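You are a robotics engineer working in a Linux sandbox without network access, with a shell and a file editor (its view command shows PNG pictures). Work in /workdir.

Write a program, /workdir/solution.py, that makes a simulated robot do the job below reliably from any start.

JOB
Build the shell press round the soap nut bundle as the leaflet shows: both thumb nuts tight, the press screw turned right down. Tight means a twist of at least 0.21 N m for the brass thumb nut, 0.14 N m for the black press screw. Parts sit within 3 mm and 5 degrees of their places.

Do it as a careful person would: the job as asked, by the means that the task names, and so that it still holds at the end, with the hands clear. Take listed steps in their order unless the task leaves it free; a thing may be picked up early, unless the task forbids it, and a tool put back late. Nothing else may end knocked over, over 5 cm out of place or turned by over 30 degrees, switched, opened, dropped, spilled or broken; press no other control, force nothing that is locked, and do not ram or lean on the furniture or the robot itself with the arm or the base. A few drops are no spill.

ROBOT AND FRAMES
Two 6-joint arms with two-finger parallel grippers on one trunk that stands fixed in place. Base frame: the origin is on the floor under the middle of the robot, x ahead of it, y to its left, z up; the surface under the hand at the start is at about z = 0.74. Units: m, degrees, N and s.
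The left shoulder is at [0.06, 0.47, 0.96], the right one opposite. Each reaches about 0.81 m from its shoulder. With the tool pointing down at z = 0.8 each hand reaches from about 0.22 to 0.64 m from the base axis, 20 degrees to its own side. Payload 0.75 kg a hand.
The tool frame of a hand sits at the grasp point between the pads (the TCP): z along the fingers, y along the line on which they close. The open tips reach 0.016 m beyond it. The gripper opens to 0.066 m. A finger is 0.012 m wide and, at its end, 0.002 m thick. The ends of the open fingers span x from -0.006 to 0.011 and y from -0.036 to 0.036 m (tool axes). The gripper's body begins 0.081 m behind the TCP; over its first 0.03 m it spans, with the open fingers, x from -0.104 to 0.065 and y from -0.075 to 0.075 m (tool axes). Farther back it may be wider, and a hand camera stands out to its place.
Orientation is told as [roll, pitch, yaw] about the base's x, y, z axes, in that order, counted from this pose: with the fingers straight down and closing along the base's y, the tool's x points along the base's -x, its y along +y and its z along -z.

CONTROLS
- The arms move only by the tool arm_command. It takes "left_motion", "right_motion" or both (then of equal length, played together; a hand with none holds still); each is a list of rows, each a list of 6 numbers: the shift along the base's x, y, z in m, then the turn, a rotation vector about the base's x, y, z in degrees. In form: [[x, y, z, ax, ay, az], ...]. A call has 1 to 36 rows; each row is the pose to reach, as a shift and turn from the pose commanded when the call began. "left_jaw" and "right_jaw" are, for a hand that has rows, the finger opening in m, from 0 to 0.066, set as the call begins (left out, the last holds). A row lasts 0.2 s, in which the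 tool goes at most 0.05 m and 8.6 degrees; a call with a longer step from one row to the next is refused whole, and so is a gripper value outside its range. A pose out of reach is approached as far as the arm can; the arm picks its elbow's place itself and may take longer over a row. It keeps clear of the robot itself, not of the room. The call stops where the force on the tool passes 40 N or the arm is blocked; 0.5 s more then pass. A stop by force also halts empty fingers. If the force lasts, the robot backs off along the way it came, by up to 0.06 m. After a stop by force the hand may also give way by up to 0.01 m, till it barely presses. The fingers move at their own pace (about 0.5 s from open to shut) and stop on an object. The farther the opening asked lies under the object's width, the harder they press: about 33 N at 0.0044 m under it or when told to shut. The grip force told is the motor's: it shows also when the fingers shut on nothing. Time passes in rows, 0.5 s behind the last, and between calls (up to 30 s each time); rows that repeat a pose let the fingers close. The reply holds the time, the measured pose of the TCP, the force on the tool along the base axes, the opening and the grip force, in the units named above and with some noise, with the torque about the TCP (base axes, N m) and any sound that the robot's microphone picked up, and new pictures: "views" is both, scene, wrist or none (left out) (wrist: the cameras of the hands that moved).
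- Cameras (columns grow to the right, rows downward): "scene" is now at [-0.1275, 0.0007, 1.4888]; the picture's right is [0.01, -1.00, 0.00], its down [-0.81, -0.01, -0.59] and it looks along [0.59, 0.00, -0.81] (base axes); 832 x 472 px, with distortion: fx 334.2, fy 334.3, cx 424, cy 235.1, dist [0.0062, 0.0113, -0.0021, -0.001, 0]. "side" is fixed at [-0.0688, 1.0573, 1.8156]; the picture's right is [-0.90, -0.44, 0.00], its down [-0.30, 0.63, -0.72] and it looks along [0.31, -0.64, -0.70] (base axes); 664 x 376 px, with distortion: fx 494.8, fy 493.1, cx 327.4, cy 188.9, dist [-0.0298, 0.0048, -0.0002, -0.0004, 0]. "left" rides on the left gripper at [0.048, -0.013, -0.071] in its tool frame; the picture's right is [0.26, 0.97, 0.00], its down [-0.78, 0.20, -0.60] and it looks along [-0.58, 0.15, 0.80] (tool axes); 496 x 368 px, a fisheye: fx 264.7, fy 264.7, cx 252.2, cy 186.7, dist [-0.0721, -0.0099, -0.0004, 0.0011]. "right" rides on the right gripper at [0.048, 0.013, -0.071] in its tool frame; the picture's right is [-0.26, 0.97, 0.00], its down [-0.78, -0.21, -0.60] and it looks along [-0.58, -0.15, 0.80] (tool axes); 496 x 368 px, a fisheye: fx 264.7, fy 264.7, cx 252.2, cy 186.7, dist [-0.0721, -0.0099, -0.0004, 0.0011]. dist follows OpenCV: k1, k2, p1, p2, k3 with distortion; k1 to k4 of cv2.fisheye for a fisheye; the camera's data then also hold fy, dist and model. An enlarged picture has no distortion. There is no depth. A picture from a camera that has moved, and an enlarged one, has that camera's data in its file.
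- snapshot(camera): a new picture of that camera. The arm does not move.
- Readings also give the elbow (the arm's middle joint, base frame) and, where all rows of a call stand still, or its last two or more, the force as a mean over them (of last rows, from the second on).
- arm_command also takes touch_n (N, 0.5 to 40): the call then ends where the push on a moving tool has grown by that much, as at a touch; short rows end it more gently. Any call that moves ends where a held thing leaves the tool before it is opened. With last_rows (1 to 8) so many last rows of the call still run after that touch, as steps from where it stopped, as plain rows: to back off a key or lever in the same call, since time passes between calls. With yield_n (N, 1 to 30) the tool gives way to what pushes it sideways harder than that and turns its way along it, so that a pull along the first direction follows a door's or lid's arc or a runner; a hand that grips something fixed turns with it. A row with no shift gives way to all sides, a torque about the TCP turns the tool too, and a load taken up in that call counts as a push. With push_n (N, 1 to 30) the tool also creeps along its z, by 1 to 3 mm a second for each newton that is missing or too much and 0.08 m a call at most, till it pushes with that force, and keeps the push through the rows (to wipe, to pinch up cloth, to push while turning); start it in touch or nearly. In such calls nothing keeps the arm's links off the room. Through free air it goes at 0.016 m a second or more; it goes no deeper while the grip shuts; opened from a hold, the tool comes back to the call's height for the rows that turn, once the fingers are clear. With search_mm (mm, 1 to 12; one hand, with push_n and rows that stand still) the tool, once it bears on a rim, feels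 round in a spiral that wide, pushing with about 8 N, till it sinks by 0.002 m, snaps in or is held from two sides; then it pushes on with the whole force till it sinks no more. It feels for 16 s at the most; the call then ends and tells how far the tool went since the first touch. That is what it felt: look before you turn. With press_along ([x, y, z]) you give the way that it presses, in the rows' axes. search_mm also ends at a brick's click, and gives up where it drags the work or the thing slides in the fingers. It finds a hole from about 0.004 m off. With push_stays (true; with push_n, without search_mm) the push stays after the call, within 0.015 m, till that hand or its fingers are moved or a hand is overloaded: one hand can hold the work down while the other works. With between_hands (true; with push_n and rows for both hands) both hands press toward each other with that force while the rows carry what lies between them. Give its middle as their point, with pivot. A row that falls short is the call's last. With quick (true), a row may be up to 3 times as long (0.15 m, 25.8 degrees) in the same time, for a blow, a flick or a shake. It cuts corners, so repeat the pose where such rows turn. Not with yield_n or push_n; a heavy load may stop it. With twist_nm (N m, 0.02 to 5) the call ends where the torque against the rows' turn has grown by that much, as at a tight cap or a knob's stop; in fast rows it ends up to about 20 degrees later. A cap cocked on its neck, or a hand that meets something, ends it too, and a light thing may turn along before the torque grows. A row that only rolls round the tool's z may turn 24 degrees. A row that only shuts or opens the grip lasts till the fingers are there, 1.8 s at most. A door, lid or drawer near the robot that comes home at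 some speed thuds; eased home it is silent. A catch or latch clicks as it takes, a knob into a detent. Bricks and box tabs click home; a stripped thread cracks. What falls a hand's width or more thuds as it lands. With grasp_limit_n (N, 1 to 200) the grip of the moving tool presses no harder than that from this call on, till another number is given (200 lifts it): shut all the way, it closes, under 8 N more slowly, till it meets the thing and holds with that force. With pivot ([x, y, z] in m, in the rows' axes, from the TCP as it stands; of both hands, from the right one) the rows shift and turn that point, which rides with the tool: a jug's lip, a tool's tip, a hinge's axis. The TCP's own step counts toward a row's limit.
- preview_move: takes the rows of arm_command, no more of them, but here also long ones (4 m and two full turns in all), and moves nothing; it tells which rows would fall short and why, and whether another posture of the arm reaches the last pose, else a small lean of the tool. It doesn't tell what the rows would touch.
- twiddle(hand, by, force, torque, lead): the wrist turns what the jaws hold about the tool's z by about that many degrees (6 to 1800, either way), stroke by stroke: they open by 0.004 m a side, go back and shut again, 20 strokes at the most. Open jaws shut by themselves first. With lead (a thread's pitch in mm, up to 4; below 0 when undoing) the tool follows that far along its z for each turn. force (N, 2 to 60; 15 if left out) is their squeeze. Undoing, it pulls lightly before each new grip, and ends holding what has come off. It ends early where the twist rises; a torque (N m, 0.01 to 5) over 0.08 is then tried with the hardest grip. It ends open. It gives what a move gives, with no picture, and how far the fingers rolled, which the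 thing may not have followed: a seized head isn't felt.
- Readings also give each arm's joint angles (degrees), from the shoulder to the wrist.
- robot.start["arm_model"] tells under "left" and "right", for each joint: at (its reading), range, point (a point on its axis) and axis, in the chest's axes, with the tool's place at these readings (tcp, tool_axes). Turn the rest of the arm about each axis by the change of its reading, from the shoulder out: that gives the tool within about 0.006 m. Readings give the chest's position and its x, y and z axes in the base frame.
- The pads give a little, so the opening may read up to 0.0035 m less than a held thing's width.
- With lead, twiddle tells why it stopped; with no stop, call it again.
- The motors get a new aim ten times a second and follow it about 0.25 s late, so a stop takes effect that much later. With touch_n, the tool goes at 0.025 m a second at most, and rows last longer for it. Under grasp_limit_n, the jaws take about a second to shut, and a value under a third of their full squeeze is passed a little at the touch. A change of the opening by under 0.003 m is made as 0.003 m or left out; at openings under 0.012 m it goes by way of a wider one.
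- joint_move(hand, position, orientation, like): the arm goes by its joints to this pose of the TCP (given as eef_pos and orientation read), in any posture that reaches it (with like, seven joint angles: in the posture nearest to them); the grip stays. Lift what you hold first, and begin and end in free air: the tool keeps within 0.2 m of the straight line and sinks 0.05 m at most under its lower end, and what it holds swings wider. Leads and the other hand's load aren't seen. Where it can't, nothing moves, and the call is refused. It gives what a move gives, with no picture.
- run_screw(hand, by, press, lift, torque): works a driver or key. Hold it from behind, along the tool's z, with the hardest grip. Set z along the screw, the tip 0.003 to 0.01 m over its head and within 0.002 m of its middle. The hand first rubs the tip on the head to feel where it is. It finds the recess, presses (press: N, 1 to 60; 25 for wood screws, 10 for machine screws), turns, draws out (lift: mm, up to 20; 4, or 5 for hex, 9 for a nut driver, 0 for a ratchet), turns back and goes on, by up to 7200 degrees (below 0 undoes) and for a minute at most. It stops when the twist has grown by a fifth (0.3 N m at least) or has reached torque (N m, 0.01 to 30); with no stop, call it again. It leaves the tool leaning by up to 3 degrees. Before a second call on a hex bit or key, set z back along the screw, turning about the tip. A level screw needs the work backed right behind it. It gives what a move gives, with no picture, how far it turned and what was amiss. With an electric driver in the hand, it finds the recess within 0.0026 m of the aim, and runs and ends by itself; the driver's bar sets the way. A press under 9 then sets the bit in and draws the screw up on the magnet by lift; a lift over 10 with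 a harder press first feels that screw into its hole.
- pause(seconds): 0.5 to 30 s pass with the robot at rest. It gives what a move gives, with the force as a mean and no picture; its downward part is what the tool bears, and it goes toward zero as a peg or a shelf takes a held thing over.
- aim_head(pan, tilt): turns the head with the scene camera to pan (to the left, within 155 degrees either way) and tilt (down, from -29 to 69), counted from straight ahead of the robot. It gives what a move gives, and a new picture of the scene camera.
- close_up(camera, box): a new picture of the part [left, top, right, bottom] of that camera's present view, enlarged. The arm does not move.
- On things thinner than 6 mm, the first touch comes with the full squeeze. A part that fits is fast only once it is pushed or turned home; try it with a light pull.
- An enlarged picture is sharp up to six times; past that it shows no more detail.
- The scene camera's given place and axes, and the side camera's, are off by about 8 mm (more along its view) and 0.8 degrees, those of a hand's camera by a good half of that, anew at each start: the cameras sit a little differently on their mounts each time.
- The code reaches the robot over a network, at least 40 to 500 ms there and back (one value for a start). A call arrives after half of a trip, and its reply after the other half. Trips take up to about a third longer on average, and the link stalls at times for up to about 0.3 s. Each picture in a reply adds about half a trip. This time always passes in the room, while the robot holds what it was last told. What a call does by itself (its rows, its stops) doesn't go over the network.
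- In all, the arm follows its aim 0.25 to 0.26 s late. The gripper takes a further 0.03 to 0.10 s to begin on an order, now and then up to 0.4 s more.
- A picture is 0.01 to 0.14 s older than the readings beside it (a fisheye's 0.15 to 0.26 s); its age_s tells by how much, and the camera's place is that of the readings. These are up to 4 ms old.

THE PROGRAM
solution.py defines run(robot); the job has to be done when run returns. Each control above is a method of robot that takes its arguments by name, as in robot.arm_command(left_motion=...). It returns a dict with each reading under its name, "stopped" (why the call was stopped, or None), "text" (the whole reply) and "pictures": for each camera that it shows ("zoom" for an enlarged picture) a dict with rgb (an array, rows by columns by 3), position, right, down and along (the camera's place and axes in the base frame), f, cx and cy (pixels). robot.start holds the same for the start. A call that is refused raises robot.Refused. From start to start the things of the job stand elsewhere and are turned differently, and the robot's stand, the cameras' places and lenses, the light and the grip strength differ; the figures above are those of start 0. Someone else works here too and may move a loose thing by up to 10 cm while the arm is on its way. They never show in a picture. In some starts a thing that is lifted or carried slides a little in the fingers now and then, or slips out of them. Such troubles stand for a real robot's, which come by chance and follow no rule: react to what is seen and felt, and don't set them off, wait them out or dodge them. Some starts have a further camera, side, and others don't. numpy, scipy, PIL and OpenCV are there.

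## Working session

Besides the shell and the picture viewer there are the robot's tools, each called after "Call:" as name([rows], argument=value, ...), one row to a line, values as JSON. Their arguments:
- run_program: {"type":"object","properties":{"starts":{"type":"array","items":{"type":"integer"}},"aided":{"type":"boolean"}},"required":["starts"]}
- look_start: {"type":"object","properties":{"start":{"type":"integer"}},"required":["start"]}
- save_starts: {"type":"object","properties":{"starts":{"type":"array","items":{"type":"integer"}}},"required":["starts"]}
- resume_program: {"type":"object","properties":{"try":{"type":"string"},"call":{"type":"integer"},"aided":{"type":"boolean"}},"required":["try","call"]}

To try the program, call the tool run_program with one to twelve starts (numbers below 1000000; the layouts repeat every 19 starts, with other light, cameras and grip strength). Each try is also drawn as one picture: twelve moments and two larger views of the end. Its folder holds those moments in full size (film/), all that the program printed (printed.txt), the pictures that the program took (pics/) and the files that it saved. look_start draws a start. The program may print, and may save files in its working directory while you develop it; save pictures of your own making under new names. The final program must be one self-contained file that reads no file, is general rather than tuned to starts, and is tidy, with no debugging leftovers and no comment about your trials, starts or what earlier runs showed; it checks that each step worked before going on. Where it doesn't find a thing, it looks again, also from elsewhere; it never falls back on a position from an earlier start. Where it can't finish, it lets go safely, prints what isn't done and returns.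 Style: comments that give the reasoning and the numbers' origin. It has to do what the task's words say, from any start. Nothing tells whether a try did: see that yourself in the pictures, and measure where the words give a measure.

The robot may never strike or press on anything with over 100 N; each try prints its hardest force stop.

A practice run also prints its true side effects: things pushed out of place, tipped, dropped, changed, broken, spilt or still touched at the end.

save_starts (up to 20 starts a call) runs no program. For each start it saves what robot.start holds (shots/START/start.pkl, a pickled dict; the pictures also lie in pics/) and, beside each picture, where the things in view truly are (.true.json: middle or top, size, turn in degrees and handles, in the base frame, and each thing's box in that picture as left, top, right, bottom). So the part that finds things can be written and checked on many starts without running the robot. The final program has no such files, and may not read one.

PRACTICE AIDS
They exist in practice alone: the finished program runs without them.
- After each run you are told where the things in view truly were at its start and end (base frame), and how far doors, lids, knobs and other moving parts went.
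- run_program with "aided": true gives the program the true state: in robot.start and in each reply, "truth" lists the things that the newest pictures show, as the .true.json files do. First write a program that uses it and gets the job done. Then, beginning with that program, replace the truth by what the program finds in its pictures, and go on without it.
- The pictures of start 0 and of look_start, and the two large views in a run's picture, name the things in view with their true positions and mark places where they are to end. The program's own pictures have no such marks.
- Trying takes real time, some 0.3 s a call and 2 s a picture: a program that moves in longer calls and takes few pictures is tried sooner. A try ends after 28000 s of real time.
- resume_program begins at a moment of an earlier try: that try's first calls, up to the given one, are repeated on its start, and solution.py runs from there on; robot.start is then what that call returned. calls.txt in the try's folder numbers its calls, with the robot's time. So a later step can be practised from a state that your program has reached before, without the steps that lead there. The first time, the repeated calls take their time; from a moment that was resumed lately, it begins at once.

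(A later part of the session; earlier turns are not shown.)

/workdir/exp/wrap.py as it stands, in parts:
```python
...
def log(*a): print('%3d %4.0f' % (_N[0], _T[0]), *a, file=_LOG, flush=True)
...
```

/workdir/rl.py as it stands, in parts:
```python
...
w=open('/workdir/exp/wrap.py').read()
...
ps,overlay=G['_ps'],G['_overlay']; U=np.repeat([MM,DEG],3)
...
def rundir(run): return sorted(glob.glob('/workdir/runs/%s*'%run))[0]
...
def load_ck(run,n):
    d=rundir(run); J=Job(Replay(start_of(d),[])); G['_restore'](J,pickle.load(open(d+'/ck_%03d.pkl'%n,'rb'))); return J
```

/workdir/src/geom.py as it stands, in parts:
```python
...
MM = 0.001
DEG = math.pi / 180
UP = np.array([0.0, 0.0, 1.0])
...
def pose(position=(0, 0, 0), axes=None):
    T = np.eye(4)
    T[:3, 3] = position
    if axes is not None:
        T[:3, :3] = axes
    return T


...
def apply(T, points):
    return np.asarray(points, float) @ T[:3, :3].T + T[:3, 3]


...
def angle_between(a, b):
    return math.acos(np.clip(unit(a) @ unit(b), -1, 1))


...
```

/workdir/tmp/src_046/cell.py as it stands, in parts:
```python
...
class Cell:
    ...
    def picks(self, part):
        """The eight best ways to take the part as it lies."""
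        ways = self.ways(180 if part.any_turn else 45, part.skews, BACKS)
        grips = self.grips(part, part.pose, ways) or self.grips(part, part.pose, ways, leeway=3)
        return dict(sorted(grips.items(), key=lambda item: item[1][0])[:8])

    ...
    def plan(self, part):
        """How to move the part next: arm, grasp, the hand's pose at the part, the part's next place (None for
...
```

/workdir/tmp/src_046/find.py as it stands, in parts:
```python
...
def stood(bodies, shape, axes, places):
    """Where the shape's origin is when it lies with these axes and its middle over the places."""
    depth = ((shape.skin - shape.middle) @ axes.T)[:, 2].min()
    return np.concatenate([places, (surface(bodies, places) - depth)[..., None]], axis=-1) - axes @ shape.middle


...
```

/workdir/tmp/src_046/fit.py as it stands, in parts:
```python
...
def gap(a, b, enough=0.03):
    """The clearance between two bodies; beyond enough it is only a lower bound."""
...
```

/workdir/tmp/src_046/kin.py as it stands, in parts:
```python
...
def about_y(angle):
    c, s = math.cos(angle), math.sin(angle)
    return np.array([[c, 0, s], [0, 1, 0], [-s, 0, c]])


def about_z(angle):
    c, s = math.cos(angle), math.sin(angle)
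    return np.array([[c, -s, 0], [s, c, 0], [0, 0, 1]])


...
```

```bash
cd /workdir && cat src/parts.py src/kin.py; cat tmp/t70.py; cat tmp/t56.py
```

```text
# ----------------------------------------------------------------------------
# The kit and the gripper. Sizes are in mm, measured on the parts; each part's origin is the
# middle of its underside.
# ----------------------------------------------------------------------------

TABLE = 0.740
POST = 66 * MM  # from the frame's middle to either post
TIP = 16 * MM  # how far the fingers reach beyond the TCP
PAD = np.array([1, 0, 13]) * MM  # where they bear on a part, in the tool's axes


def board_shape():
    shape = Shape(2 * math.pi).slab(300, 145, 8, 2, step=4)
    for x in (165, 235):  # the bridge's rests
        shape.box((x - 4, -103, 8), (x + 4, -67, 18))
    holder = [(13, 8), (10, 8), (10, 30), (6.5, 30), (6.5, 9)]
    return shape.lathe(holder, at=(200, 80)).tube(6.5, 10, 8, 30, at=(200, 80))


def frame_shape():
    shape = Shape(math.pi).slab(88, 52, 16, 3)
    ring = [(39, 16), (34.4, 16), (34.4, 21), (31.3, 21), (30.3, 20), (30.3, 16), (0, 16)]
    shape.lathe(ring, skip=(1, 3)).tube(30.3, 34.4, 16, 20.6)
    post = [(12, 16), (7, 16), (7, 129.6), (4, 129.6), (4, 149.4), (2.8, 150.6), (0, 150.6)]
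    for x in (-66, 66):
        shape.lathe(post, at=(x, 0), skip=(3, 4)).tube(0, 7, 16, 129.6, (x, 0)).tube(0, 4, 129.6, 150, (x, 0))
    return shape


def cup_shape():
    profile = [(0, 0), (29.5, 0), (29.5, 44), (26.5, 44), (26.5, 3)]
    return Shape().lathe(profile).tube(26.5, 29.5, 0, 44).tube(0, 29.5, 0, 3)


def sieve_shape():
    profile = [(0, 0), (24.4, 0), (25.8, 1.4), (25.8, 6), (29.5, 6), (29.5, 16), (25.7, 16), (24.5, 14.8),
               (24.5, 10), (0, 10)]
    return Shape().lathe(profile, skip=(2, 3)).tube(24.9, 29.5, 6, 16).tube(0, 25, 0, 10)


def basket_shape():
    profile = [(22.4, 5), (22.4, 0), (24, 0), (24, 48), (22.4, 48), (22.4, 5)]
    return Shape().lathe(profile, skip=(1,)).tube(22.4, 24, 0, 48)


def bundle_shape():
    barrel = [(0, 0), (14.8, 0), (18.6, 5), (19.8, 12.5), (19.1, 21.8), (16.5, 27), (9, 30), (0, 30)]
    shape = Shape().lathe(barrel, smooth=True).lathe([(9, 30), (7.5, 30), (5.3, 30), (0, 30)])
    return shape.tube(0, 19, 5, 22).tube(0, 15.5, 0, 27.5).tube(0, 9, 27.5, 30)


def ram_shape():
    profile = [(0, 0), (21, 0), (21, 8), (9, 8), (9, 29), (8, 30), (0, 30)]
    return Shape().lathe(profile, skip=(4,)).tube(0, 21, 0, 8).tube(0, 9, 8, 29.5)


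def bridge_shape():
    shape = Shape(math.pi).box((-82, -15, 0), (82, 15, 12))
    for x in (-66, 66):
        shape.lathe([(7, 12), (4.4, 12), (4.4, 11)], at=(x, 0))
    return shape.lathe([(11, 12), (11, 13.4), (7.6, 13.4), (6.3, 12.2), (6.3, 11)], skip=(2,))


def nut_shape():
    profile = [(4.3, 1), (4.3, 0), (7.5, 0), (7.5, 5), (13.8, 5), (13.8, 14), (4.3, 14), (4.3, 13)]
    return Shape().lathe(profile).tube(0, 13.8, 5, 14).tube(0, 7.5, 0, 5)


def screw_shape():
    shape = Shape(math.pi / 3).lathe([(0, 0), (4.6, 0), (5.9, 1.3), (5.9, 38.3)], skip=(2,)).tube(0, 5.9, 0, 38.3)
    # The knob has six lobes, one of them on the x axis, and a 1 mm chamfer on top.
    a = np.arange(72) * math.pi / 36
    out = np.c_[np.cos(a), np.sin(a), 0 * a]
    r = 21.1 + 1.9 * np.cos(6 * a)[:, None]
    tangents = unit(np.cross(UP, out) * r - out * 6 * 1.9 * np.sin(6 * a)[:, None])
    normals = np.cross(tangents, UP)
    shape.add(out * r + UP * 38.3, tangents, normals, -UP, True)
    shape.add(out * r + UP * 49, tangents, normals, unit(normals + UP), False)
    shape.add(out * (r - 1) + UP * 50, tangents, unit(normals + UP), UP, True)
    for lobe in out[::12, :2] * 17:
        shape.lathe([(6, 38.3), (6, 49)], lobe).tube(0, 6, 38.3, 49.3, lobe)
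    return shape.tube(0, 19.2, 38.3, 49.3)


def finger_shape(side):
    """In the tool's axes with the jaws shut. Three straight edges outline it in the hand's camera."""
    mirror = np.array([1, side, 1])
    corners = [(x, y, z) for xs, ys, z in (((-1.2, 8.7), (0, 2), 16), ((-23, 21), (6, 28), -45),
                                           ((-23, 23), (4, 28), -81)) for x in xs for y in ys]
    shape = Shape().hull(np.array(corners) * mirror)
    for a, b in (((8.7, 0, 16), (-1.2, 0, 16)), ((-1.2, 0, 16), (-17.6, 4.5, -30)),
                 ((8.7, 1.9, 16), (13.9, 13.2, -10))):
        shape.line(mirror * a, mirror * b, (1, 0, -1), (1, 0, -1), step=1)
    return shape


def palm_shape(side):
    """The finger rail, the wrist, the unused camera on one side and the fisheye on the other."""
    shape = Shape().block((-30, -75, -111), (30, 75, -81)).block((-35, -45, -235), (35, 45, -111))
    return shape.block((-104, -25, -145), (-30, 25, -81)).block((30, 13 * side - 12, -95), (66, 13 * side + 12, -66))


# ----------------------------------------------------------------------------
# The arms
# ----------------------------------------------------------------------------

class Setback(Exception):
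    """A step did not go as it should."""


def about_y(angle):
    c, s = math.cos(angle), math.sin(angle)
    return np.array([[c, 0, s], [0, 1, 0], [-s, 0, c]])


def about_z(angle):
    c, s = math.cos(angle), math.sin(angle)
    return np.array([[c, -s, 0], [s, c, 0], [0, 0, 1]])


def tool_axes(azimuth, lean=0.0, roll=0.0):
    """Fingers leaning out of the vertical towards azimuth, then rolled about their own axis."""
    return about_z(azimuth) @ about_y(-lean) @ about_z(roll) @ DOWN


class Linkage:
    """Shoulder yaw and pitch, elbow, forearm roll, wrist pitch and tool roll, from the robot's arm model."""

    def __init__(self, model, chest):
        points = apply(chest, model['point'])
        self.shoulder, elbow, wrist = points[1], points[3], points[5]
        self.upper = np.linalg.norm(elbow - self.shoulder)
        self.fore = np.linalg.norm(wrist - elbow)
        self.hand = np.linalg.norm(apply(chest, model['tcp']) - wrist)

    def span(self, T):
        """From the shoulder to the wrist."""
        return T[:3, 3] - self.hand * T[:3, 2] - self.shoulder

    def stretch(self, T):
        return np.linalg.norm(self.span(T)) / (self.upper + self.fore)

    def drawn_in(self, T, stretch):
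        """T, moved level towards the shoulder if it would stretch the arm more than that."""
        span = self.span(T)
        room = math.sqrt(max((stretch * (self.upper + self.fore)) ** 2 - span[2] ** 2, 0.01))
        return shifted(T, -unit(span * (1, 1, 0)) * max(np.linalg.norm(span[:2]) - room, 0))

    def angles(self, T):
        span, a, b = self.span(T), self.upper, self.fore
        c = np.clip(np.linalg.norm(span), 0.1, 0.999 * (a + b))
        pitch = angle_between(span, UP) - math.acos((a * a + c * c - b * b) / (2 * a * c))
        elbow = math.acos((c * c - a * a - b * b) / (2 * a * b))
        rest = (about_z(heading(span)) @ about_y(pitch + elbow)).T @ T[:3, :3]
        side = 1 if rest[0, 2] >= 0 else -1  # of the two wrist postures, the one with less forearm roll
        roll, bend = heading(side * rest[:, 2]), side * angle_between(rest[:, 2], UP)
        return np.array([heading(span), pitch, elbow, roll, bend,
                         heading(((about_z(roll) @ about_y(bend)).T @ rest)[:, 0])])

    def chain(self, q):
        """The tool's pose, the joints' axes, and a point on each axis."""
        yawed = about_z(q[0])
        forearm = yawed @ about_y(q[1] + q[2]) @ about_z(q[3])
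        tool = forearm @ about_y(q[4]) @ about_z(q[5])
        elbow = self.shoulder + self.upper * (yawed @ about_y(q[1]))[:, 2]
        wrist = elbow + self.fore * forearm[:, 2]
        axes = np.array([UP, yawed[:, 1], yawed[:, 1], forearm[:, 2], forearm[:, 1], tool[:, 2]])
        points = np.array([self.shoulder, self.shoulder, elbow, wrist, wrist, wrist])
        return pose(wrist + self.hand * tool[:, 2], tool), axes, points

    def forward(self, q):
        return self.chain(q)[0]

    def jacobian(self, q):
        T, axes, points = self.chain(q)
        return np.c_[np.cross(axes, T[:3, 3] - points), axes].T

    def play(self, q):
        """Half the width of each joint's friction band; the shoulder's grows with the weight it holds out."""
        out = self.upper * math.sin(q[1]) + self.fore * math.sin(q[1] + q[2])
        return np.array([0.08, max(1.5 * out - 0.05, 0.3), 0.2, 0.15, 0.08, 0.05]) * DEG


class ReadingError:
    """Where the hand truly is, given what the motors read, learnt from looks at known things.

    A Gaussian process: fixed offsets of the joints, of the head camera's world and of the fingers, which
    carry over to any posture, and a rest that holds only near the posture where it was seen.
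    """

    JOINTS = np.array([0.5, 0.8, 1.0, 1.5, 1.5, 2.5]) * DEG
    REST = np.repeat([1.5 * MM, 0.35 * DEG], 3)

    def __init__(self, linkage):
        self.linkage = linkage
        self.seen = []  # the read pose, the error found there and its covariance
        self.solve()

    def causes(self, read):
        world = freedom((10, 10, 2), (0.1, 0.1, 0.8), about=-read[:3, 3])
        tool = freedom((0.7, 0.7, 0), (0.3, 0.3, 0), read[:3, :3])
        return np.c_[self.linkage.jacobian(self.linkage.angles(read)) * self.JOINTS, world, tool]

    def kernel(self, read):
        apart = (((self.poses[:, :3, 3] - read[:3, 3]) / 0.2) ** 2
                 + ((self.poses[:, :3, 2] - read[:3, 2]) / 0.7) ** 2).sum(axis=1)
        return self.causes(read) @ self.all_causes.T + np.kron(np.exp(-0.5 * apart), np.diag(self.REST ** 2))

    def solve(self):
        self.poses = np.array([read for read, _, _ in self.seen]).reshape(-1, 4, 4)
        self.all_causes = np.vstack([np.zeros((0, 16))] + [self.causes(read) for read in self.poses])
        gram = np.vstack([np.zeros((0, len(self.all_causes)))] + [self.kernel(read) for read in self.poses])
        for k, (_, _, covariance) in enumerate(self.seen):
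            # Older looks were at other things, whose own places are a little off; the newest one rules.
            aged = np.diag(self.REST ** 2) * (0.4 if k < len(self.seen) - 1 else 0.001)
            gram[6 * k:6 * k + 6, 6 * k:6 * k + 6] += covariance + aged
        self.precision = np.linalg.inv(gram)
        self.weights = self.precision @ np.ravel([error for _, error, _ in self.seen])

    def learn(self, read, true, covariance):
        self.seen = self.seen[-29:] + [(read, difference(true, read), covariance)]
        self.solve()

    def true(self, read):
        return nudged(read, self.kernel(read) @ self.weights)

    def read(self, true):
        read = true
        for _ in range(3):
            read = nudged(read, difference(true, self.true(read)))
        return read

    def doubt(self, read):
        """How far the true pose may be from the predicted one, as columns of one-sigma changes."""
        causes, kernel = self.causes(read), self.kernel(read)
        return np.linalg.cholesky(causes @ causes.T + np.diag(2 * self.REST ** 2) - kernel @ self.precision @ kernel.T)
# planner coverage for a bridge dropped along its way
from rl import *
import time,re
from scipy.optimize import minimize
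run,seed,count=sys.argv[1],int(sys.argv[2]),int(sys.argv[3])
n=[int(l.split()[0]) for l in open(rundir(run)+'/log.txt') if '== fit bridge' in l][0]
J=load_ck(run,n); c=J.cell; part=c.parts[5]; home=part.pose; rng=np.random.default_rng(seed)
skin=part.shape.skin; low=skin[skin[:,2]<0.5*MM]
def floor(p):
    h=surface([c.board,c.frame],p); q=apply(inv(c.board.pose),p)/MM
    for x in (165,235): h=np.where((abs(q[:,0]-x)<4)&(abs(q[:,1]+85)<18),TABLE+18*MM,h)
    return h
def rest(xy,yaw):
    def T(v):
        A=about_z(yaw)@rot([v[0]*DEG,v[1]*DEG,0]); p=low@A.T+np.r_[xy,0]
        return pose(np.r_[xy,(floor(p)-p[:,2]).max()],A)
    g=[(r,p) for r in np.arange(-28,29,2) for p in np.arange(-12,13,1)]
    return T(min(g,key=lambda v:T(v)[2,3]+6*MM*math.cos(v[0]*DEG)*math.cos(v[1]*DEG)+1e-7*abs(v[0])))
ok=0;tot=0
while tot<count:
    s=rng.uniform(0.15,0.9); xy=home[:2,3]*(1-s)+c.frame.position[:2]*s+rng.normal(0,0.035,2)
    if rng.random()<0.35: xy=c.frame.position[:2]+(rng.uniform(0.045,0.11),rng.normal(0,0.03))
    part.pose=rest(xy,(90+rng.normal(0,18))*DEG)
    if xy[0]<0.22 or min(gap(part,o) for o in c.obstacles(but=part)+[c.board])<-1.5*MM: continue
    tot+=1; t=time.time()
    try:
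        arm,grasp,T,place,planned=c.plan(part); ok+=1
        r='%s lean %.0f skew %.0f %s'%(arm.name,math.atan2(grasp[0,2],-grasp[2,2])/DEG,math.asin(grasp[2,1])/DEG,'direct' if place is None else (place[:2,3]/MM).round())
    except Setback as e: r='FAIL picks %d'%len(c.picks(part))
    print(((part.position-c.frame.position)/MM).round(),'t%.0f y%.0f'%(angle_between(part.axis,UP)/DEG,heading(part.pose[:,0])/DEG),r,'%.0fs'%(time.time()-t),flush=True)
print(ok,'of',tot)
# why does the planner fail? args run:ck:partindex
from rl import *
import time
for a in sys.argv[1:]:
    run,n,k=a.split(':'); J=load_ck(run,int(n)); c=J.cell; part=c.parts[int(k)]
    print('##',a,part.name,ps(part),'found',part.found,'frame',ps(c.frame))
    ways=c.ways(180) if part.any_turn else c.ways(45,SKEWS)
    t=time.time(); picks=c.grips(part,part.pose,ways)
    print('  picks',[(w[0].name[0],w[1],w[2],round(v[0],1)) for w,v in sorted(picks.items(),key=lambda i:i[1][0])][:10],'%.0fs'%(time.time()-t))
    try:
        arm,grasp,T,place,planned=c.plan(part); print('  plan',arm.name,'lean %.0f'%(math.atan2(grasp[0,2],-grasp[2,2])/DEG),'tool',T[:3,3]/MM,T[:3,2].round(2),None if place is None else (place[:3,3]/MM,round(angle_between(place[:3,2],UP)/DEG)),'%.0fs'%(time.time()-t))
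    except Setback as e: print('  ',e)
    if not picks:
        best=[]
        for arm,lean,skew,_ in ways:
            for turn in np.arange(0,360,10 if part.any_turn else 180)*DEG:
                T=part.pose@pose(axes=about_z(turn))@part.grasp(lean,skew)
                if T[2,2]<-0.3 and arm.strain(T)<math.inf:
                    g=np.min([c.gaps(arm.stand_ins(shifted(T,-T[:3,2]*0.06*s),part.opening(part.grasp(lean,skew))),c.obstacles(but=part)) for s in (0,.5,1)],axis=0)/MM
                    best.append((min(g[:2].min()-6,g[2:].min()),arm.name[0],lean,skew,round(turn/DEG),g.min(axis=1).round(1),g.argmin(axis=1),arm.strain(shifted(T,-T[:3,2]*0.06))))
        for b in sorted(best,key=lambda b:-b[0])[:4]: print('    ',b)
```

```bash
cd /workdir && cat rl.py; ls -d runs/*start59 runs/*start40 runs/*start21 runs/*_start2; cat src/arm.py
```

```text
# replay helpers: load(run, n) -> J with the state before look n and the pictures of that look
import sys,os,pickle,glob,numpy as np,cv2
sys.path.insert(0,'/workdir'); from devlib import *
G={}
for n in 'geom parts fit find kin arm cell eyes job'.split(): exec(compile(open('/workdir/src/%s.py'%n).read(),n,'exec'),G)
w=open('/workdir/exp/wrap.py').read()
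G["_N"]=[0]
exec(w[w.index('def _ps('):w.index('def _hook(')],G); exec(w[w.index('def _overlay('):w.index('def _look_before(')],G)
globals().update({k:v for k,v in G.items() if not k.startswith('__')})
ps,overlay=G['_ps'],G['_overlay']; U=np.repeat([MM,DEG],3)
class Replay:
    def __init__(s,start,pics): s.start,s.pics=start,list(pics)
    def snapshot(s,camera): return {'pictures':{camera:s.pics.pop(0)}}
    def close_up(s,camera,box): return {'pictures':{'zoom':s.pics.pop(0)}}
def rundir(run): return sorted(glob.glob('/workdir/runs/%s*'%run))[0]
def start_of(d):
    f=d+'/start.pkl'; return pickle.load(open(f,'rb'))
def load(run,n):
    d=rundir(run); st,arm,focus,pics=pickle.load(open(d+'/looks/%03d.pkl'%n,'rb'))
    J=Job(Replay(start_of(d),pics)); G['_restore'](J,st); c=J.cell
    arm=[a for a in J.arms if a.name==arm][0]
    return J,arm,(None if focus is None else ([c.board,c.frame]+c.parts)[focus]),pics
def load_survey(run,n):
    d=rundir(run); st,pics=pickle.load(open(d+'/looks/%03d_survey.pkl'%n,'rb'))
    J=Job(Replay(start_of(d),pics)); G['_restore'](J,st); return J,pics
def load_ck(run,n):
    d=rundir(run); J=Job(Replay(start_of(d),[])); G['_restore'](J,pickle.load(open(d+'/ck_%03d.pkl'%n,'rb'))); return J
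runs/007_start2
runs/008_start2
runs/009_start2
runs/010_start2
runs/011_start2
runs/012_start2
runs/013_start2
runs/030_start21
runs/040_start21
runs/041_start40
runs/045_start59


class Arm:
    """One arm with its gripper and camera. Poses are true ones, in the head camera's world, unless called read."""

    OPEN = 66 * MM

    def __init__(self, name, start):
        self.name, self.side = name, 1 if name == 'right' else -1
        chest = pose(start['chest position'], np.transpose(start['chest axes']))
        self.linkage = Linkage(start['arm_model'][name], chest)
        self.error = ReadingError(self.linkage)
        self.hand = Body('hand', palm_shape(self.side))
        self.fingers = [Body('finger', finger_shape(side), parent=self.hand) for side in (1, -1)]
        self.forearm = Shape().tube(0, 35, 0, self.linkage.fore / MM)
        self.held = None
        self.update(start)
        self.command = self.read     # the pose that the robot has been told to hold
        self.expected = self.joints  # where that command leaves the joints on average, if the hand is free
        self.slack = np.zeros(6)     # how far the command lies beyond that, within the friction bands
        self.camera = Body('camera', place=inv(self.read) @ Picture(start['pictures'][name]).told, parent=self.hand)

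    def update(self, reply):
        turn = Rotation.from_euler('xyz', reply[self.name + '_orientation'], degrees=True).as_matrix()
        self.read = pose(reply[self.name + '_eef_pos'], turn @ DOWN)
        self.hand.pose = self.error.true(self.read)
        self.angles = reply[self.name + '_joint angles']
        self.opening = reply[self.name + '_opening']
        self.twist = -np.dot(reply[self.name + '_wrist_torque'], self.read[:3, 2])  # what holds a clockwise turn back
        for finger, side in zip(self.fingers, (1, -1)):
            finger.local = pose((0, side * self.opening / 2, 0))

    @property
    def joints(self):
        return self.linkage.angles(self.read)

    def take_stock(self):
        """After a move that the robot has ended, the command is where the hand is."""
        self.command, self.expected, self.slack = self.read, self.joints, np.zeros(6)

    def take(self, part):
        self.held = part
        part.hang_on(self.hand)
        if not part.any_turn:  # the jaws turn its flat sides square to them
            side = part.local[:3, 1]
            part.local = pose(PAD, swing(side, np.array([0, np.sign(side[1]), 0]))) @ pose(-PAD) @ part.local

    def let_go(self):
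        part, self.held = self.held, None
        part.hang_on(None)
        return part

    def grasp_on(self, part):
        """The hand's pose in the part's axes."""
        return inv(part.pose) @ self.hand.pose

    def grips(self, part):
        """Whether the jaws are as far apart as on this part; the pads give by up to 3.5 mm."""
        return -7 * MM < self.opening - part.width(self.grasp_on(part)) < 5 * MM

    def miss(self, T, within, point=PAD):
        """How far a point of the hand is from its place at T, in units of within: mm along each tool axis."""
        return np.linalg.norm((apply(self.hand.pose, point) - apply(T, point)) @ T[:3, :3] / MM / within)

    def joints_for(self, T):
        return self.linkage.angles(self.error.read(T))

    def strain(self, T):
        """How awkward a pose is for the arm; infinite if it is out of reach."""
        if self.linkage.stretch(T) > 1.02:
            return math.inf
        read = nudged(T, difference(T, self.error.true(T)))
        stretch = self.linkage.stretch(read)
        _, pitch, _, roll, bend, spin = self.linkage.angles(read) / DEG
        # Near the straight arm and the straight wrist, small moves take large turns of the joints,
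        # and rows cannot take the wrist through its straight position. The shoulder's pitch ends
        # at a reading of 70 degrees, which is 81 here, as the elbow sits off the upper arm's line.
        if stretch > 0.982 or pitch > 82 or abs(roll) > 70 or abs(spin) > 160 or not 7 < bend < 115:
            return math.inf
        return ((max(stretch - 0.92, 0) / 0.05) ** 2 + (max(pitch - 77, 0) / 1.2) ** 2 + (roll / 45) ** 2
                + (max(25 - bend, 0) / 12) ** 2 + (spin / 160) ** 2)

    def stand_ins(self, T, opening, load=None):
        """Copies of hand, fingers, forearm and load (a shape and its place in the hand) for the hand at T."""
        _, axes, points = self.linkage.chain(self.linkage.angles(T))
        bodies = [Body('hand', self.hand.shape, T), Body('forearm', self.forearm, pose(points[2], swing(UP, axes[3])))]
        bodies += [Body('finger', finger.shape, T @ pose((0, side * opening / 2, 0)))
                   for finger, side in zip(self.fingers, (1, -1))]
        return bodies + ([Body('load', load[0], T @ load[1])] if load else [])

    def straight(self, T, start=None):
        """Joint angles along a straight line to T."""
        first = self.linkage.forward(self.expected) if start is None else self.error.read(start)
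        change = difference(self.error.read(T), first)
        count = 1 + int(np.linalg.norm(change[:3]) / 0.02)
        return [self.linkage.angles(nudged(first, change * (k + 1) / count)) for k in range(count)]

    def commands(self, path, speed):
        """The poses to command, row by row, to take the joints through path, and the slack that they leave.

        A joint only moves once its command is beyond its friction band, so each joint is commanded that
        much ahead in the way that it goes. The rows start and end gently.
        """
        path = np.array([self.expected] + list(path))
        poses = [self.linkage.forward(q) for q in path]
        # At full speed a row is 36 mm or 7 degrees, which leaves room for the play within the robot's limits.
        steps = [max(np.linalg.norm(d[:3]) / 0.036, np.linalg.norm(d[3:]) / (7 * DEG), np.abs(turn).max() / (15 * DEG))
                 for d, turn in zip(map(difference, poses[1:], poses), np.diff(path, axis=0))]
        way = np.r_[0, np.cumsum(steps)] / speed + 1e-9 * np.arange(len(path))
        count = math.ceil(way[-1] + min(2, 2 * way[-1]))
        pace = np.minimum(np.minimum(np.arange(count) + 1, count - np.arange(count)), 3)
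        reached, slack = path[0], self.slack
        poses = [self.linkage.forward(reached + slack)]
        for s in np.cumsum(pace) / pace.sum() * way[-1]:
            q = np.array([np.interp(s, way, angle) for angle in path.T])
            play = self.linkage.play(q)
            reached, slack = q, np.clip(slack + 5 * (q - reached), -play, play)
            last, change = poses[-1], difference(self.linkage.forward(reached + slack), poses[-1])
            pieces = math.ceil(max(np.linalg.norm(change[:3]) / 0.049, np.linalg.norm(change[3:]) / (8.4 * DEG), 0.1))
            poses += [nudged(last, change * (k + 1) / pieces) for k in range(pieces)]
        return poses, slack


class Motion:
    """Sends the arms' moves and keeps their readings up to date."""

    def __init__(self, robot):
        self.robot = robot
        self.arms = [Arm(name, robot.start) for name in ('left', 'right')]

    def call(self, control, **arguments):
        try:
            reply = getattr(self.robot, control)(**arguments)
        except self.robot.Refused as refusal:
            raise Setback('the robot refused %s: %s' % (control, refusal))
        if 'left_eef_pos' in reply:
            for arm in self.arms:
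                arm.update(reply)
        return reply

    def rows(self, rows, jaws=None, **options):
        """One call of arm_command; rows are changes of each arm's command. Returns why it ended early, if it did."""
        for arm, changes in rows.items():
            options[arm.name + '_motion'] = np.round(np.array(changes) / np.repeat([1, DEG], 3), 6).tolist()
            if jaws is not None:
                options[arm.name + '_jaw'] = float(np.clip(jaws, 0, Arm.OPEN))
        reply = self.call('arm_command', **options)
        trouble = reply['stopped'] or next((key for key in reply if 'out of reach' in key), None)
        for arm, changes in rows.items():
            arm.command = nudged(arm.command, changes[-1])
            if trouble:
                arm.take_stock()
        return trouble

    def send(self, poses, jaws=None, hold=0, **options):
        """Commands each arm's poses. The first stands for its present command, from which it differs by the sag."""
        count = max(len(p) for p in poses.values()) + hold
        for arm, p in poses.items():
            sag = difference(arm.command, p[0])
            poses[arm] = [nudged(T, sag) for T in p + p[-1:] * (count - len(p))]
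        # Rows count from their call's start, and twenty of them stay under half a turn.
        for first in range(1, count, 20):
            rows = {arm: [difference(T, arm.command) for T in p[first:first + 20]] for arm, p in poses.items()}
            trouble = self.rows(rows, jaws if first == 1 else None, **options)
            if trouble:
                raise Setback('a move ended early: %s' % trouble)

    def anchor(self, arm):
        """Commands the hand's present pose outright, so that the command is known whatever went before."""
        told = arm.read
        orientation = Rotation.from_matrix(told[:3, :3] @ DOWN).as_euler('xyz', degrees=True)
        with contextlib.suppress(Setback):  # refused, it has moved nothing, and the old command holds
            self.call('joint_move', hand=arm.name, position=told[:3, 3].tolist(), orientation=orientation.tolist(),
                      like=arm.angles)
            arm.take_stock()
            arm.command = told

    def follow(self, paths, speed=1.0, touching=False, **options):
        """Takes arms along paths of joint angles. touching: something may hold the hand back."""
        plans = {arm: arm.commands(path, speed) for arm, path in paths.items()}
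        before = {arm: arm.read for arm in paths}
        self.send({arm: plan[0] for arm, plan in plans.items()}, **options)
        for arm, path in paths.items():
            # Each stop scatters by about 0.6 mm, so after a short move only half of the miss is put right.
            travelled = np.linalg.norm(difference(arm.read, before[arm]) * np.repeat([1, 0.2], 3))
            trust = 0 if touching else min(0.45 + travelled / 0.15, 0.85)
            arm.expected, arm.slack = path[-1] + trust * (arm.joints - path[-1]), plans[arm][1]

    def move(self, arm, T, **options):
        self.follow({arm: arm.straight(T)}, **options)

    def peck(self, arm, T, back, **options):
        """Comes at T afresh from so far back, so that the joints always stop on the same side of their play."""
        start = shifted(T, back)
        self.follow({arm: arm.straight(start) + arm.straight(T, start)}, speed=0.15, hold=1, **options)

    def jaws(self, arms, opening, force=200):
        self.rows({arm: np.zeros((3, 6)) for arm in arms}, opening, grasp_limit_n=force)

    def roll(self, arm, spin, step, wait=0, **options):
        """Turns the last joint alone to spin, by at most step a row, after so many rows at rest.
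        Returns whether it was stopped by the twist."""
        spins = np.linspace(arm.expected[5], spin, 1 + math.ceil(abs(spin - arm.expected[5]) / step))
        spins = np.r_[[spins[0]] * wait, spins[1:]]
        for piece in np.array_split(spins, math.ceil(len(spins) / 36)):
            turns = np.outer(piece - arm.expected[5], np.r_[0, 0, 0, arm.command[:3, 2]])
            arm.expected = np.r_[arm.expected[:5], piece[-1]]
            trouble = self.rows({arm: turns}, **options)
            if trouble and 'torque' in trouble:
                return True
            if trouble:
                raise Setback('a turn ended early: %s' % trouble)
        return False

    def relax(self, arms):
        """Takes the command back to where the hand is, so that it neither pushes nor springs away when let go."""
        poses, before = {}, {arm: arm.joints for arm in arms}
        for arm, now in before.items():
            command = arm.expected + arm.slack
            count = 2 + int(np.abs(command - now).max() / DEG)
            poses[arm] = [arm.linkage.forward(q) for q in np.linspace(command, now, count)]
        self.send(poses, hold=1)
        for arm, now in before.items():
            arm.expected, arm.slack = now, np.zeros(6)
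```

```bash
cd /workdir && cat src/eyes.py; cat dev.sh build.sh
```

```text
# ----------------------------------------------------------------------------
# Seeing
# ----------------------------------------------------------------------------

class Eyes:
    """Keeps the cell's picture of the world true, with the head camera and the hands' cameras.

    A shape in its right pose has a support of 0.8 to 0.95, and in a wrong one seldom more than 0.5.
    """

    def __init__(self, motion, cell):
        self.motion, self.cell = motion, cell
        self.head = self.head_pose = None
        self.mirages = []

    def close_up(self, camera, box):
        return self.motion.call('close_up', camera=camera, box=[int(v) for v in box])['pictures']['zoom']

    def calibrate(self, arm):
        """Finds where the camera sits on the hand, from the outline of the fingers."""
        views = [(Picture(self.close_up(arm.name, (120, 70, 390, 290))), arm.camera)]
        fit = Fit(views, arm.fingers, {arm.camera: freedom(5, 0.45)}, []).search().refine(4)
        if fit.support() < 0.5:
            fit.undo()
            raise Setback('the %s camera does not show its fingers' % arm.name)

    def survey(self):
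        """Looks over the table with the head camera; both hands must be out of its way."""
        cell, first = self.cell, self.head_pose is None
        if first:
            self.head = self.motion.call('aim_head', pan=0, tilt=54)['pictures']['scene']
            self.motion.call('pause', seconds=0.5)
        # Four overlapping close-ups cover the work area at 2.7 times the camera's own resolution.
        middles = [np.array([self.head['cx'], self.head['cy']]) + self.head['f'] * np.array(at)
                   for at in itertools.product((-0.3, 0.3), (-0.14, 0.19))]
        half = self.head['f'] * np.array([0.31, 0.176])
        tiles = [self.close_up('scene', (*(middle - half), *(middle + half))) for middle in middles]
        survey = Survey(mosaic(tiles), self.mirages)
        if first:
            if not survey.find_board(cell.board):
                raise Setback('the parts board is not in sight')
        else:
            survey.camera.pose = self.head_pose
            survey.find_board_again(cell.board)
        scenery = cell.standing()
        # A part that has dropped onto the frame hides some of it, so a poor fit will do if no better one is found.
        support = 0 if first else survey.find_frame_again(cell.frame, scenery)
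        if support < 0.65 and survey.find([cell.frame], [cell.board]) and support < 0.5:
            raise Setback('the frame is not in sight')
        survey.strike_out(cell.frame)
        self.head_pose = survey.camera.pose
        for part in scenery[2:]:
            # What sits on the frame is partly hidden in it, and is better known from close by.
            if part.placed and not (part.fitted or part.captive):
                before = part.local
                if fit_part(survey.view_of(part), part, scenery, 3, 6, 10) < 0.5:
                    part.lose()
                else:
                    part.local = before
            elif not part.placed and fit_part(survey.view_of(part), part, scenery, 3, 6, 10) < 0.72:
                part.lose()
        self.find_the_rest(survey)

    def survey_from(self, arm):
        """Looks for the missing parts with a hand's camera, in the part of its picture above the fingers."""
        self.look(arm)
        survey = Survey(Picture(self.close_up(arm.name, (50, 20, 450, 250))), self.mirages, arm.camera)
        survey.strike_out_edges(self.cell.board)
        survey.strike_out(self.cell.frame)
        self.find_the_rest(survey)

    def find_the_rest(self, survey):
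        cell = self.cell
        # The part whose turn it is may have been dropped onto its seat.
        for part in [part for part in cell.parts if not part.fitted][:1]:
            if part.strayed and not part.found:
                part.pose = cell.seat(part, part.stays)
                support = fit_part(survey.view_of(part), part, cell.standing() + [part], 3, 8, 3)
                part.found = support - survey.discredit(part) > 0.5  # its mate explains much of its outline
        known = cell.standing()
        for part in known[2:]:
            survey.strike_out(part)
        wanted = [part for part in cell.parts if not part.found]
        missing = survey.find(wanted, known)
        for part in wanted:
            part.found = part not in missing

    def look(self, arm, focus=None):
        """Finds where the hand truly is among the things in view, and what it holds or is about to take."""
        cell = self.cell
        picture = Picture(self.motion.call('snapshot', camera=arm.name)['pictures'][arm.name])
        views = [(picture, arm.camera)]
        landmarks, doubt = cell.standing(), arm.error.doubt(arm.read)
        steady = [body for body in landmarks if body is not focus or body.parent is None]
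        Fit(views, steady, {arm.hand: doubt}, cell.scenery()).search().refine()
        subject = focus or arm.held
        if subject:
            middle = apply(inv(arm.camera.pose), subject.middle)
            half = np.clip(1.2 * subject.shape.radius / np.linalg.norm(middle) * picture.focal[0], 60, 130)
            centre = np.clip(picture.project(middle), half, picture.size - half)
            views.append((Picture(self.close_up(arm.name, (*(centre - half), *(centre + half)))), arm.camera))
        if arm.held:
            self.find_in_hand(arm, views[-1:])
        if focus:
            self.find_focus(focus, views[-1:])
        # At last everything at once, as the head camera left each thing a millimetre or so off. The heights
        # of the frame and of what is fitted to it are known, and they keep the hand's height from drifting.
        free = {arm.hand: doubt, cell.frame: freedom((1, 1, 0), (0, 0, 0.7))}
        for part in landmarks[2:]:
            if part.parent is None:
                free[part] = freedom((1, 1, 0.3), (0, 0, 0 if part.shape.round else 0.7))
            elif not part.fitted:
                free[part] = freedom((1, 1, 2))
            elif part.has_play:
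                free[part] = freedom((0.4, 0.4, 0))
        fit = Fit(views, landmarks, free, cell.scenery())
        fit.covariance *= 0.3 ** 2
        if fit.refine().support() < 0.45:
            fit.undo()
            raise Setback('the %s camera does not show what it should' % arm.name)
        arm.error.learn(arm.read, arm.hand.pose, doubt @ np.linalg.inv(fit.information[:6, :6]) @ doubt.T)

    def find_focus(self, body, views):
        before, scenery = body.local, self.cell.scenery()
        if body is self.cell.frame:
            support = fit_part(views, body, scenery, 4, 2, 6)
        elif body.parent is None:
            support = fit_part(views, body, scenery, 4, 8, 6)
            if body.strayed and body.any_turn:
                support = turn_over(views, body, scenery)
            body.strayed &= support < 0.6
        else:
            spin = {'bridge': 1, 'screw': 20}.get(body.name, 0)
            free = freedom((1.5, 1.5, 2), (3, 3, spin), body.pose[:3, :3], body.middle - body.position)
            Fit(views, [body], {body: free}, scenery).search().refine()
            support = support_of(views, body, scenery)
        if support < 0.6:
            body.local = before
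            if body is not self.cell.frame and body.strayed:
                self.mirages.append(body.middle)
            raise Setback('the %s is not where it was' % body.name)

    def find_in_hand(self, arm, views):
        """A part mostly sits as it was taken, but it may have slid along the pads or swung between them."""
        part, pad, scenery = arm.held, apply(arm.hand.pose, PAD), self.cell.scenery()
        offers, before = [(0.45, None)], part.local
        for loose in (1, 3, 6):
            part.local = before
            free = freedom((1.2 * loose, 0.7, 1.2 * loose), (1.5, 2.5 * loose, 1.5), arm.hand.pose[:3, :3],
                           pad - part.position)
            Fit(views, [part], {part: free}, scenery).search().refine()
            offers.append((support_of(views, part, scenery) - 0.015 * loose, part.local))
            if offers[-1][0] > 0.8:
                break
        best = max(offers, key=lambda offer: offer[0])[1]
        part.local = before if best is None else best
        if best is None:
            raise Setback('the %s does not show in the hand' % part.name)
#!/bin/sh
# dev.sh [run ck code]  -> solution.py with the logging wrapper
cd /workdir && ./build.sh src/cell.py src/eyes.py src/job.py exp/wrap.py
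if [ -n "$1" ]; then printf 'RESUME = ("%s", %s, """%s""")\n' "$1" "$2" "$3" >> solution.py; fi
#!/bin/sh
# build.sh extra...   -> solution.py
cd /workdir && cat src/geom.py src/parts.py src/fit.py src/find.py src/kin.py src/arm.py "$@" > solution.py && python3 -m py_compile solution.py && wc -l solution.py
```

```bash
cd /workdir && export OMP_NUM_THREADS=1; export PYTHONPATH=/workdir:$PYTHONPATH; nproc
grep -n "== fit screw" runs/045_start59/log.txt
cat > tmp/t80.py <<'EOF'
# planner coverage for a screw lying near its holder
from rl import *
import time
run,seed,count=sys.argv[1],int(sys.argv[2]),int(sys.argv[3])
n=[int(l.split()[0]) for l in open(rundir(run)+'/log.txt') if '== fit screw' in l][0]
J=load_ck(run,n); c=J.cell; part=c.parts[8]; rng=np.random.default_rng(seed)
holder=apply(c.board.pose,np.array([200,80,8])*MM)
print('holder',(holder/MM).round(),'screw',ps(part),'board',ps(c.board))
ok=tot=0
while tot<count:
    az=rng.uniform(0,360)*DEG
    A=about_z(az)@about_y(68*DEG)@about_z(rng.uniform(0,60)*DEG)
    r=rng.uniform(0.012,0.05); b=rng.uniform(0,360)*DEG
    xy=holder[:2]+r*np.array([math.cos(b),math.sin(b)])
    part.pose=pose(stood([c.board],part.shape,A,xy),A)
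    if gap(part,c.stands)<0: continue
    tot+=1;t=time.time()
    try:
        arm,grasp,T,place,planned=c.plan(part); ok+=1
        r='%s lean %.0f %s'%(arm.name,math.atan2(grasp[0,2],-grasp[2,2])/DEG,'direct' if place is None else ((place[:2,3]/MM).round(),round(angle_between(place[:3,2],UP)/DEG)))
    except Setback as e: r='FAIL picks %d'%len(c.picks(part))
    print((part.middle/MM).round(),'az %.0f'%(az/DEG),r,'%.0fs'%(time.time()-t),flush=True)
print(ok,'of',tot)
EOF
for s in 1 2 3; do timeout 500 python3 tmp/t80.py 045_start59 $s 10 > tmp/t80_$s.txt 2>&1 & done; wait; cat tmp/t80_?.txt
```

```text
1
642:616 1331 == fit screw
holder [ 606. -229.  748.] screw [ 618.5  -218.6   748.47] t0.0 y46.6 board [527.11 -28.03 740.  ] t0.0 y-90.4
[ 569. -205.  762.] az 112 right lean 22 direct 0s
[ 566. -238.  764.] az 198 right lean -38 (array([435., -98.]), 0) 9s
[ 583. -222.  764.] az 119 right lean -22 direct 1s
[ 636. -232.  763.] az 270 right lean -15 direct 1s
[ 636. -246.  764.] az 224 right lean 30 (array([435.,  77.]), 0) 10s
[ 606. -260.  763.] az 302 right lean 38 (array([470.,  77.]), 0) 10s
[ 614. -266.  764.] az 53 right lean -75 (array([446., -48.]), 66) 17s
[ 561. -221.  764.] az 308 right lean 30 (array([435.,  77.]), 0) 10s
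[ 593. -244.  763.] az 301 right lean 30 (array([435.,  77.]), 0) 9s
[ 640. -223.  762.] az 322 right lean 58 (array([435., -98.]), 0) 6s
10 of 10
holder [ 606. -229.  748.] screw [ 618.5  -218.6   748.47] t0.0 y46.6 board [527.11 -28.03 740.  ] t0.0 y-90.4
[ 642. -205.  763.] az 94 right lean 52 (array([435., -98.]), 0) 9s
[ 625. -202.  763.] az 99 right lean 45 (array([435., 112.]), 0) 9s
[ 587. -249.  763.] az 156 right lean -22 direct 1s
[ 616. -204.  763.] az 348 right lean -75 (array([446., -48.]), 66) 15s
[ 613. -274.  763.] az 125 right lean -15 direct 1s
[ 620. -242.  764.] az 39 right lean 75 (array([424., -48.]), 66) 13s
[ 575. -208.  764.] az 245 right lean -22 direct 1s
[ 564. -212.  763.] az 186 right lean -30 (array([435., -98.]), 0) 9s
[ 562. -228.  763.] az 321 right lean 38 (array([470.,  77.]), 0) 9s
[ 568. -218.  764.] az 36 right lean 75 (array([424., -48.]), 66) 12s
10 of 10
holder [ 606. -229.  748.] screw [ 618.5  -218.6   748.47] t0.0 y46.6 board [527.11 -28.03 740.  ] t0.0 y-90.4
[ 569. -250.  764.] az 31 right lean 75 (array([424., -48.]), 66) 14s
[ 579. -231.  764.] az 264 right lean -15 direct 1s
[ 595. -192.  763.] az 102 right lean 45 (array([435., 112.]), 0) 9s
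[ 610. -258.  763.] az 321 right lean 52 (array([435., -98.]), 0) 8s
[ 613. -190.  764.] az 107 right lean 38 (array([470.,  77.]), 0) 9s
[ 622. -263.  763.] az 299 right lean 38 (array([470.,  77.]), 0) 9s
[ 642. -201.  764.] az 154 right lean -22 direct 1s
[ 598. -184.  763.] az 251 right lean -22 direct 1s
[ 627. -190.  764.] az 332 right lean -75 (array([446., -48.]), 66) 16s
[ 640. -235.  763.] az 347 right lean 75 (array([424., -48.]), 66) 11s
10 of 10
```

```bash
cd /workdir && export OMP_NUM_THREADS=1; export PYTHONPATH=/workdir:$PYTHONPATH
cat > tmp/t81.py <<'EOF'
# the lying screw with its tip near the holder and its knob pointing away
from rl import *
import time
run='045_start59'
n=[int(l.split()[0]) for l in open(rundir(run)+'/log.txt') if '== fit screw' in l][0]
J=load_ck(run,n); c=J.cell; part=c.parts[8]
holder=apply(c.board.pose,np.array([200,80,8])*MM)
for az in map(float,sys.argv[1:]):
    A=about_z(az*DEG)@about_y(68*DEG)
    part.pose=pose(stood([c.board],part.shape,A,(0.625,-0.205)),A)
    t=time.time()
    print('az',az,'tip',(part.position/MM).round(),'mid',(part.middle/MM).round(),'gap',round(gap(part,c.stands)/MM,1))
    picks=c.picks(part)
    print('  picks',[(w[0].name[0],*w[1:],round(v[0],1)) for w,v in picks.items()])
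    try:
        arm,grasp,T,place,planned=c.plan(part)
        r='%s lean %.0f %s'%(arm.name,math.atan2(grasp[0,2],-grasp[2,2])/DEG,'direct' if place is None else ((place[:2,3]/MM).round(),round(angle_between(place[:3,2],UP)/DEG)))
    except Setback as e: r='FAIL'
    print('  ',r,'%.0fs'%(time.time()-t),flush=True)
EOF
timeout 550 python3 tmp/t81.py 10 25 40 50 60 70 80
```

```text
az 10.0 tip [ 602. -209.  755.] mid [ 625. -205.  764.] gap 4.0
  picks [('r', -90, 0, 0, np.float64(21.8)), ('r', -90, 0, 2.5, np.float64(23.0)), ('r', -90, 0, 5, np.float64(24.2)), ('r', 105, 0, 0, np.float64(27.9)), ('r', -105, 0, 0, np.float64(28.7)), ('r', 105, 0, 2.5, np.float64(29.2)), ('r', -105, 0, 2.5, np.float64(30.0)), ('r', 105, 0, 5, np.float64(30.4))]
   right lean -90 (array([446., -48.]), 66) 11s
az 25.0 tip [ 604. -215.  755.] mid [ 625. -205.  764.] gap -1.3
  picks [('r', 90, 0, 0, np.float64(22.7)), ('r', -90, 0, 0, np.float64(23.3)), ('r', 90, 0, 2.5, np.float64(23.5)), ('r', -90, 0, 2.5, np.float64(24.1)), ('r', 90, 0, 5, np.float64(24.4)), ('r', -90, 0, 5, np.float64(25.1)), ('r', 105, 0, 0, np.float64(27.7)), ('r', 105, 0, 2.5, np.float64(29.0))]
   right lean 90 (array([424., -13.]), 66) 10s
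az 40.0 tip [ 607. -220.  755.] mid [ 625. -205.  764.] gap -4.2
  picks [('r', 90, 0, 0, np.float64(20.8)), ('r', -90, 0, 0, np.float64(21.3)), ('r', 90, 0, 2.5, np.float64(21.8)), ('r', -90, 0, 2.5, np.float64(22.6)), ('r', 90, 0, 5, np.float64(23.0)), ('r', -90, 0, 5, np.float64(23.8)), ('r', 105, 0, 0, np.float64(28.0)), ('r', -105, 0, 0, np.float64(28.8))]
   right lean 90 (array([424., -13.]), 66) 10s
az 50.0 tip [ 610. -223.  755.] mid [ 625. -205.  764.] gap -4.5
  picks [('r', 75, 0, 2.5, np.float64(19.2)), ('r', 75, 0, 5, np.float64(19.3)), ('r', 75, 0, 0, np.float64(19.6)), ('r', 90, 0, 0, np.float64(20.3)), ('r', -90, 0, 0, np.float64(21.2)), ('r', 90, 0, 2.5, np.float64(21.5)), ('r', -90, 0, 2.5, np.float64(22.4)), ('r', 90, 0, 5, np.float64(22.8))]
   right lean 75 (array([424., -48.]), 66) 9s
az 60.0 tip [ 614. -225.  755.] mid [ 625. -205.  764.] gap -4.2
  picks [('r', 75, 0, 0, np.float64(15.3)), ('r', -75, 0, 0, np.float64(16.0)), ('r', 75, 0, 2.5, np.float64(16.4)), ('r', -75, 0, 2.5, np.float64(17.1)), ('r', 75, 0, 5, np.float64(17.4)), ('r', -75, 0, 5, np.float64(18.4)), ('r', 90, 0, 0, np.float64(20.4)), ('r', -90, 0, 0, np.float64(21.0))]
   right lean 75 (array([424., -48.]), 66) 10s
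az 70.0 tip [ 617. -226.  755.] mid [ 625. -205.  764.] gap -2.7
  picks [('r', 75, 0, 0, np.float64(14.7)), ('r', -75, 0, 0, np.float64(15.4)), ('r', 75, 0, 2.5, np.float64(15.8)), ('r', -75, 0, 2.5, np.float64(16.5)), ('r', 75, 0, 5, np.float64(17.0)), ('r', -75, 0, 5, np.float64(17.8)), ('r', 90, 0, 0, np.float64(20.5)), ('r', -90, 0, 0, np.float64(21.0))]
   right lean 75 (array([424., -48.]), 66) 10s
az 80.0 tip [ 621. -228.  755.] mid [ 625. -205.  764.] gap -0.2
  picks [('r', 58, 0, 0, np.float64(11.9)), ('r', 58, 0, 2.5, np.float64(12.5)), ('r', 58, 0, 5, np.float64(13.2)), ('r', 75, 0, 0, np.float64(14.4)), ('r', -75, 0, 0, np.float64(15.0)), ('r', 75, 0, 2.5, np.float64(15.5)), ('r', -75, 0, 2.5, np.float64(16.1)), ('r', 75, 0, 5, np.float64(16.8))]
   right lean 58 (array([435., -98.]), 0) 4s
```

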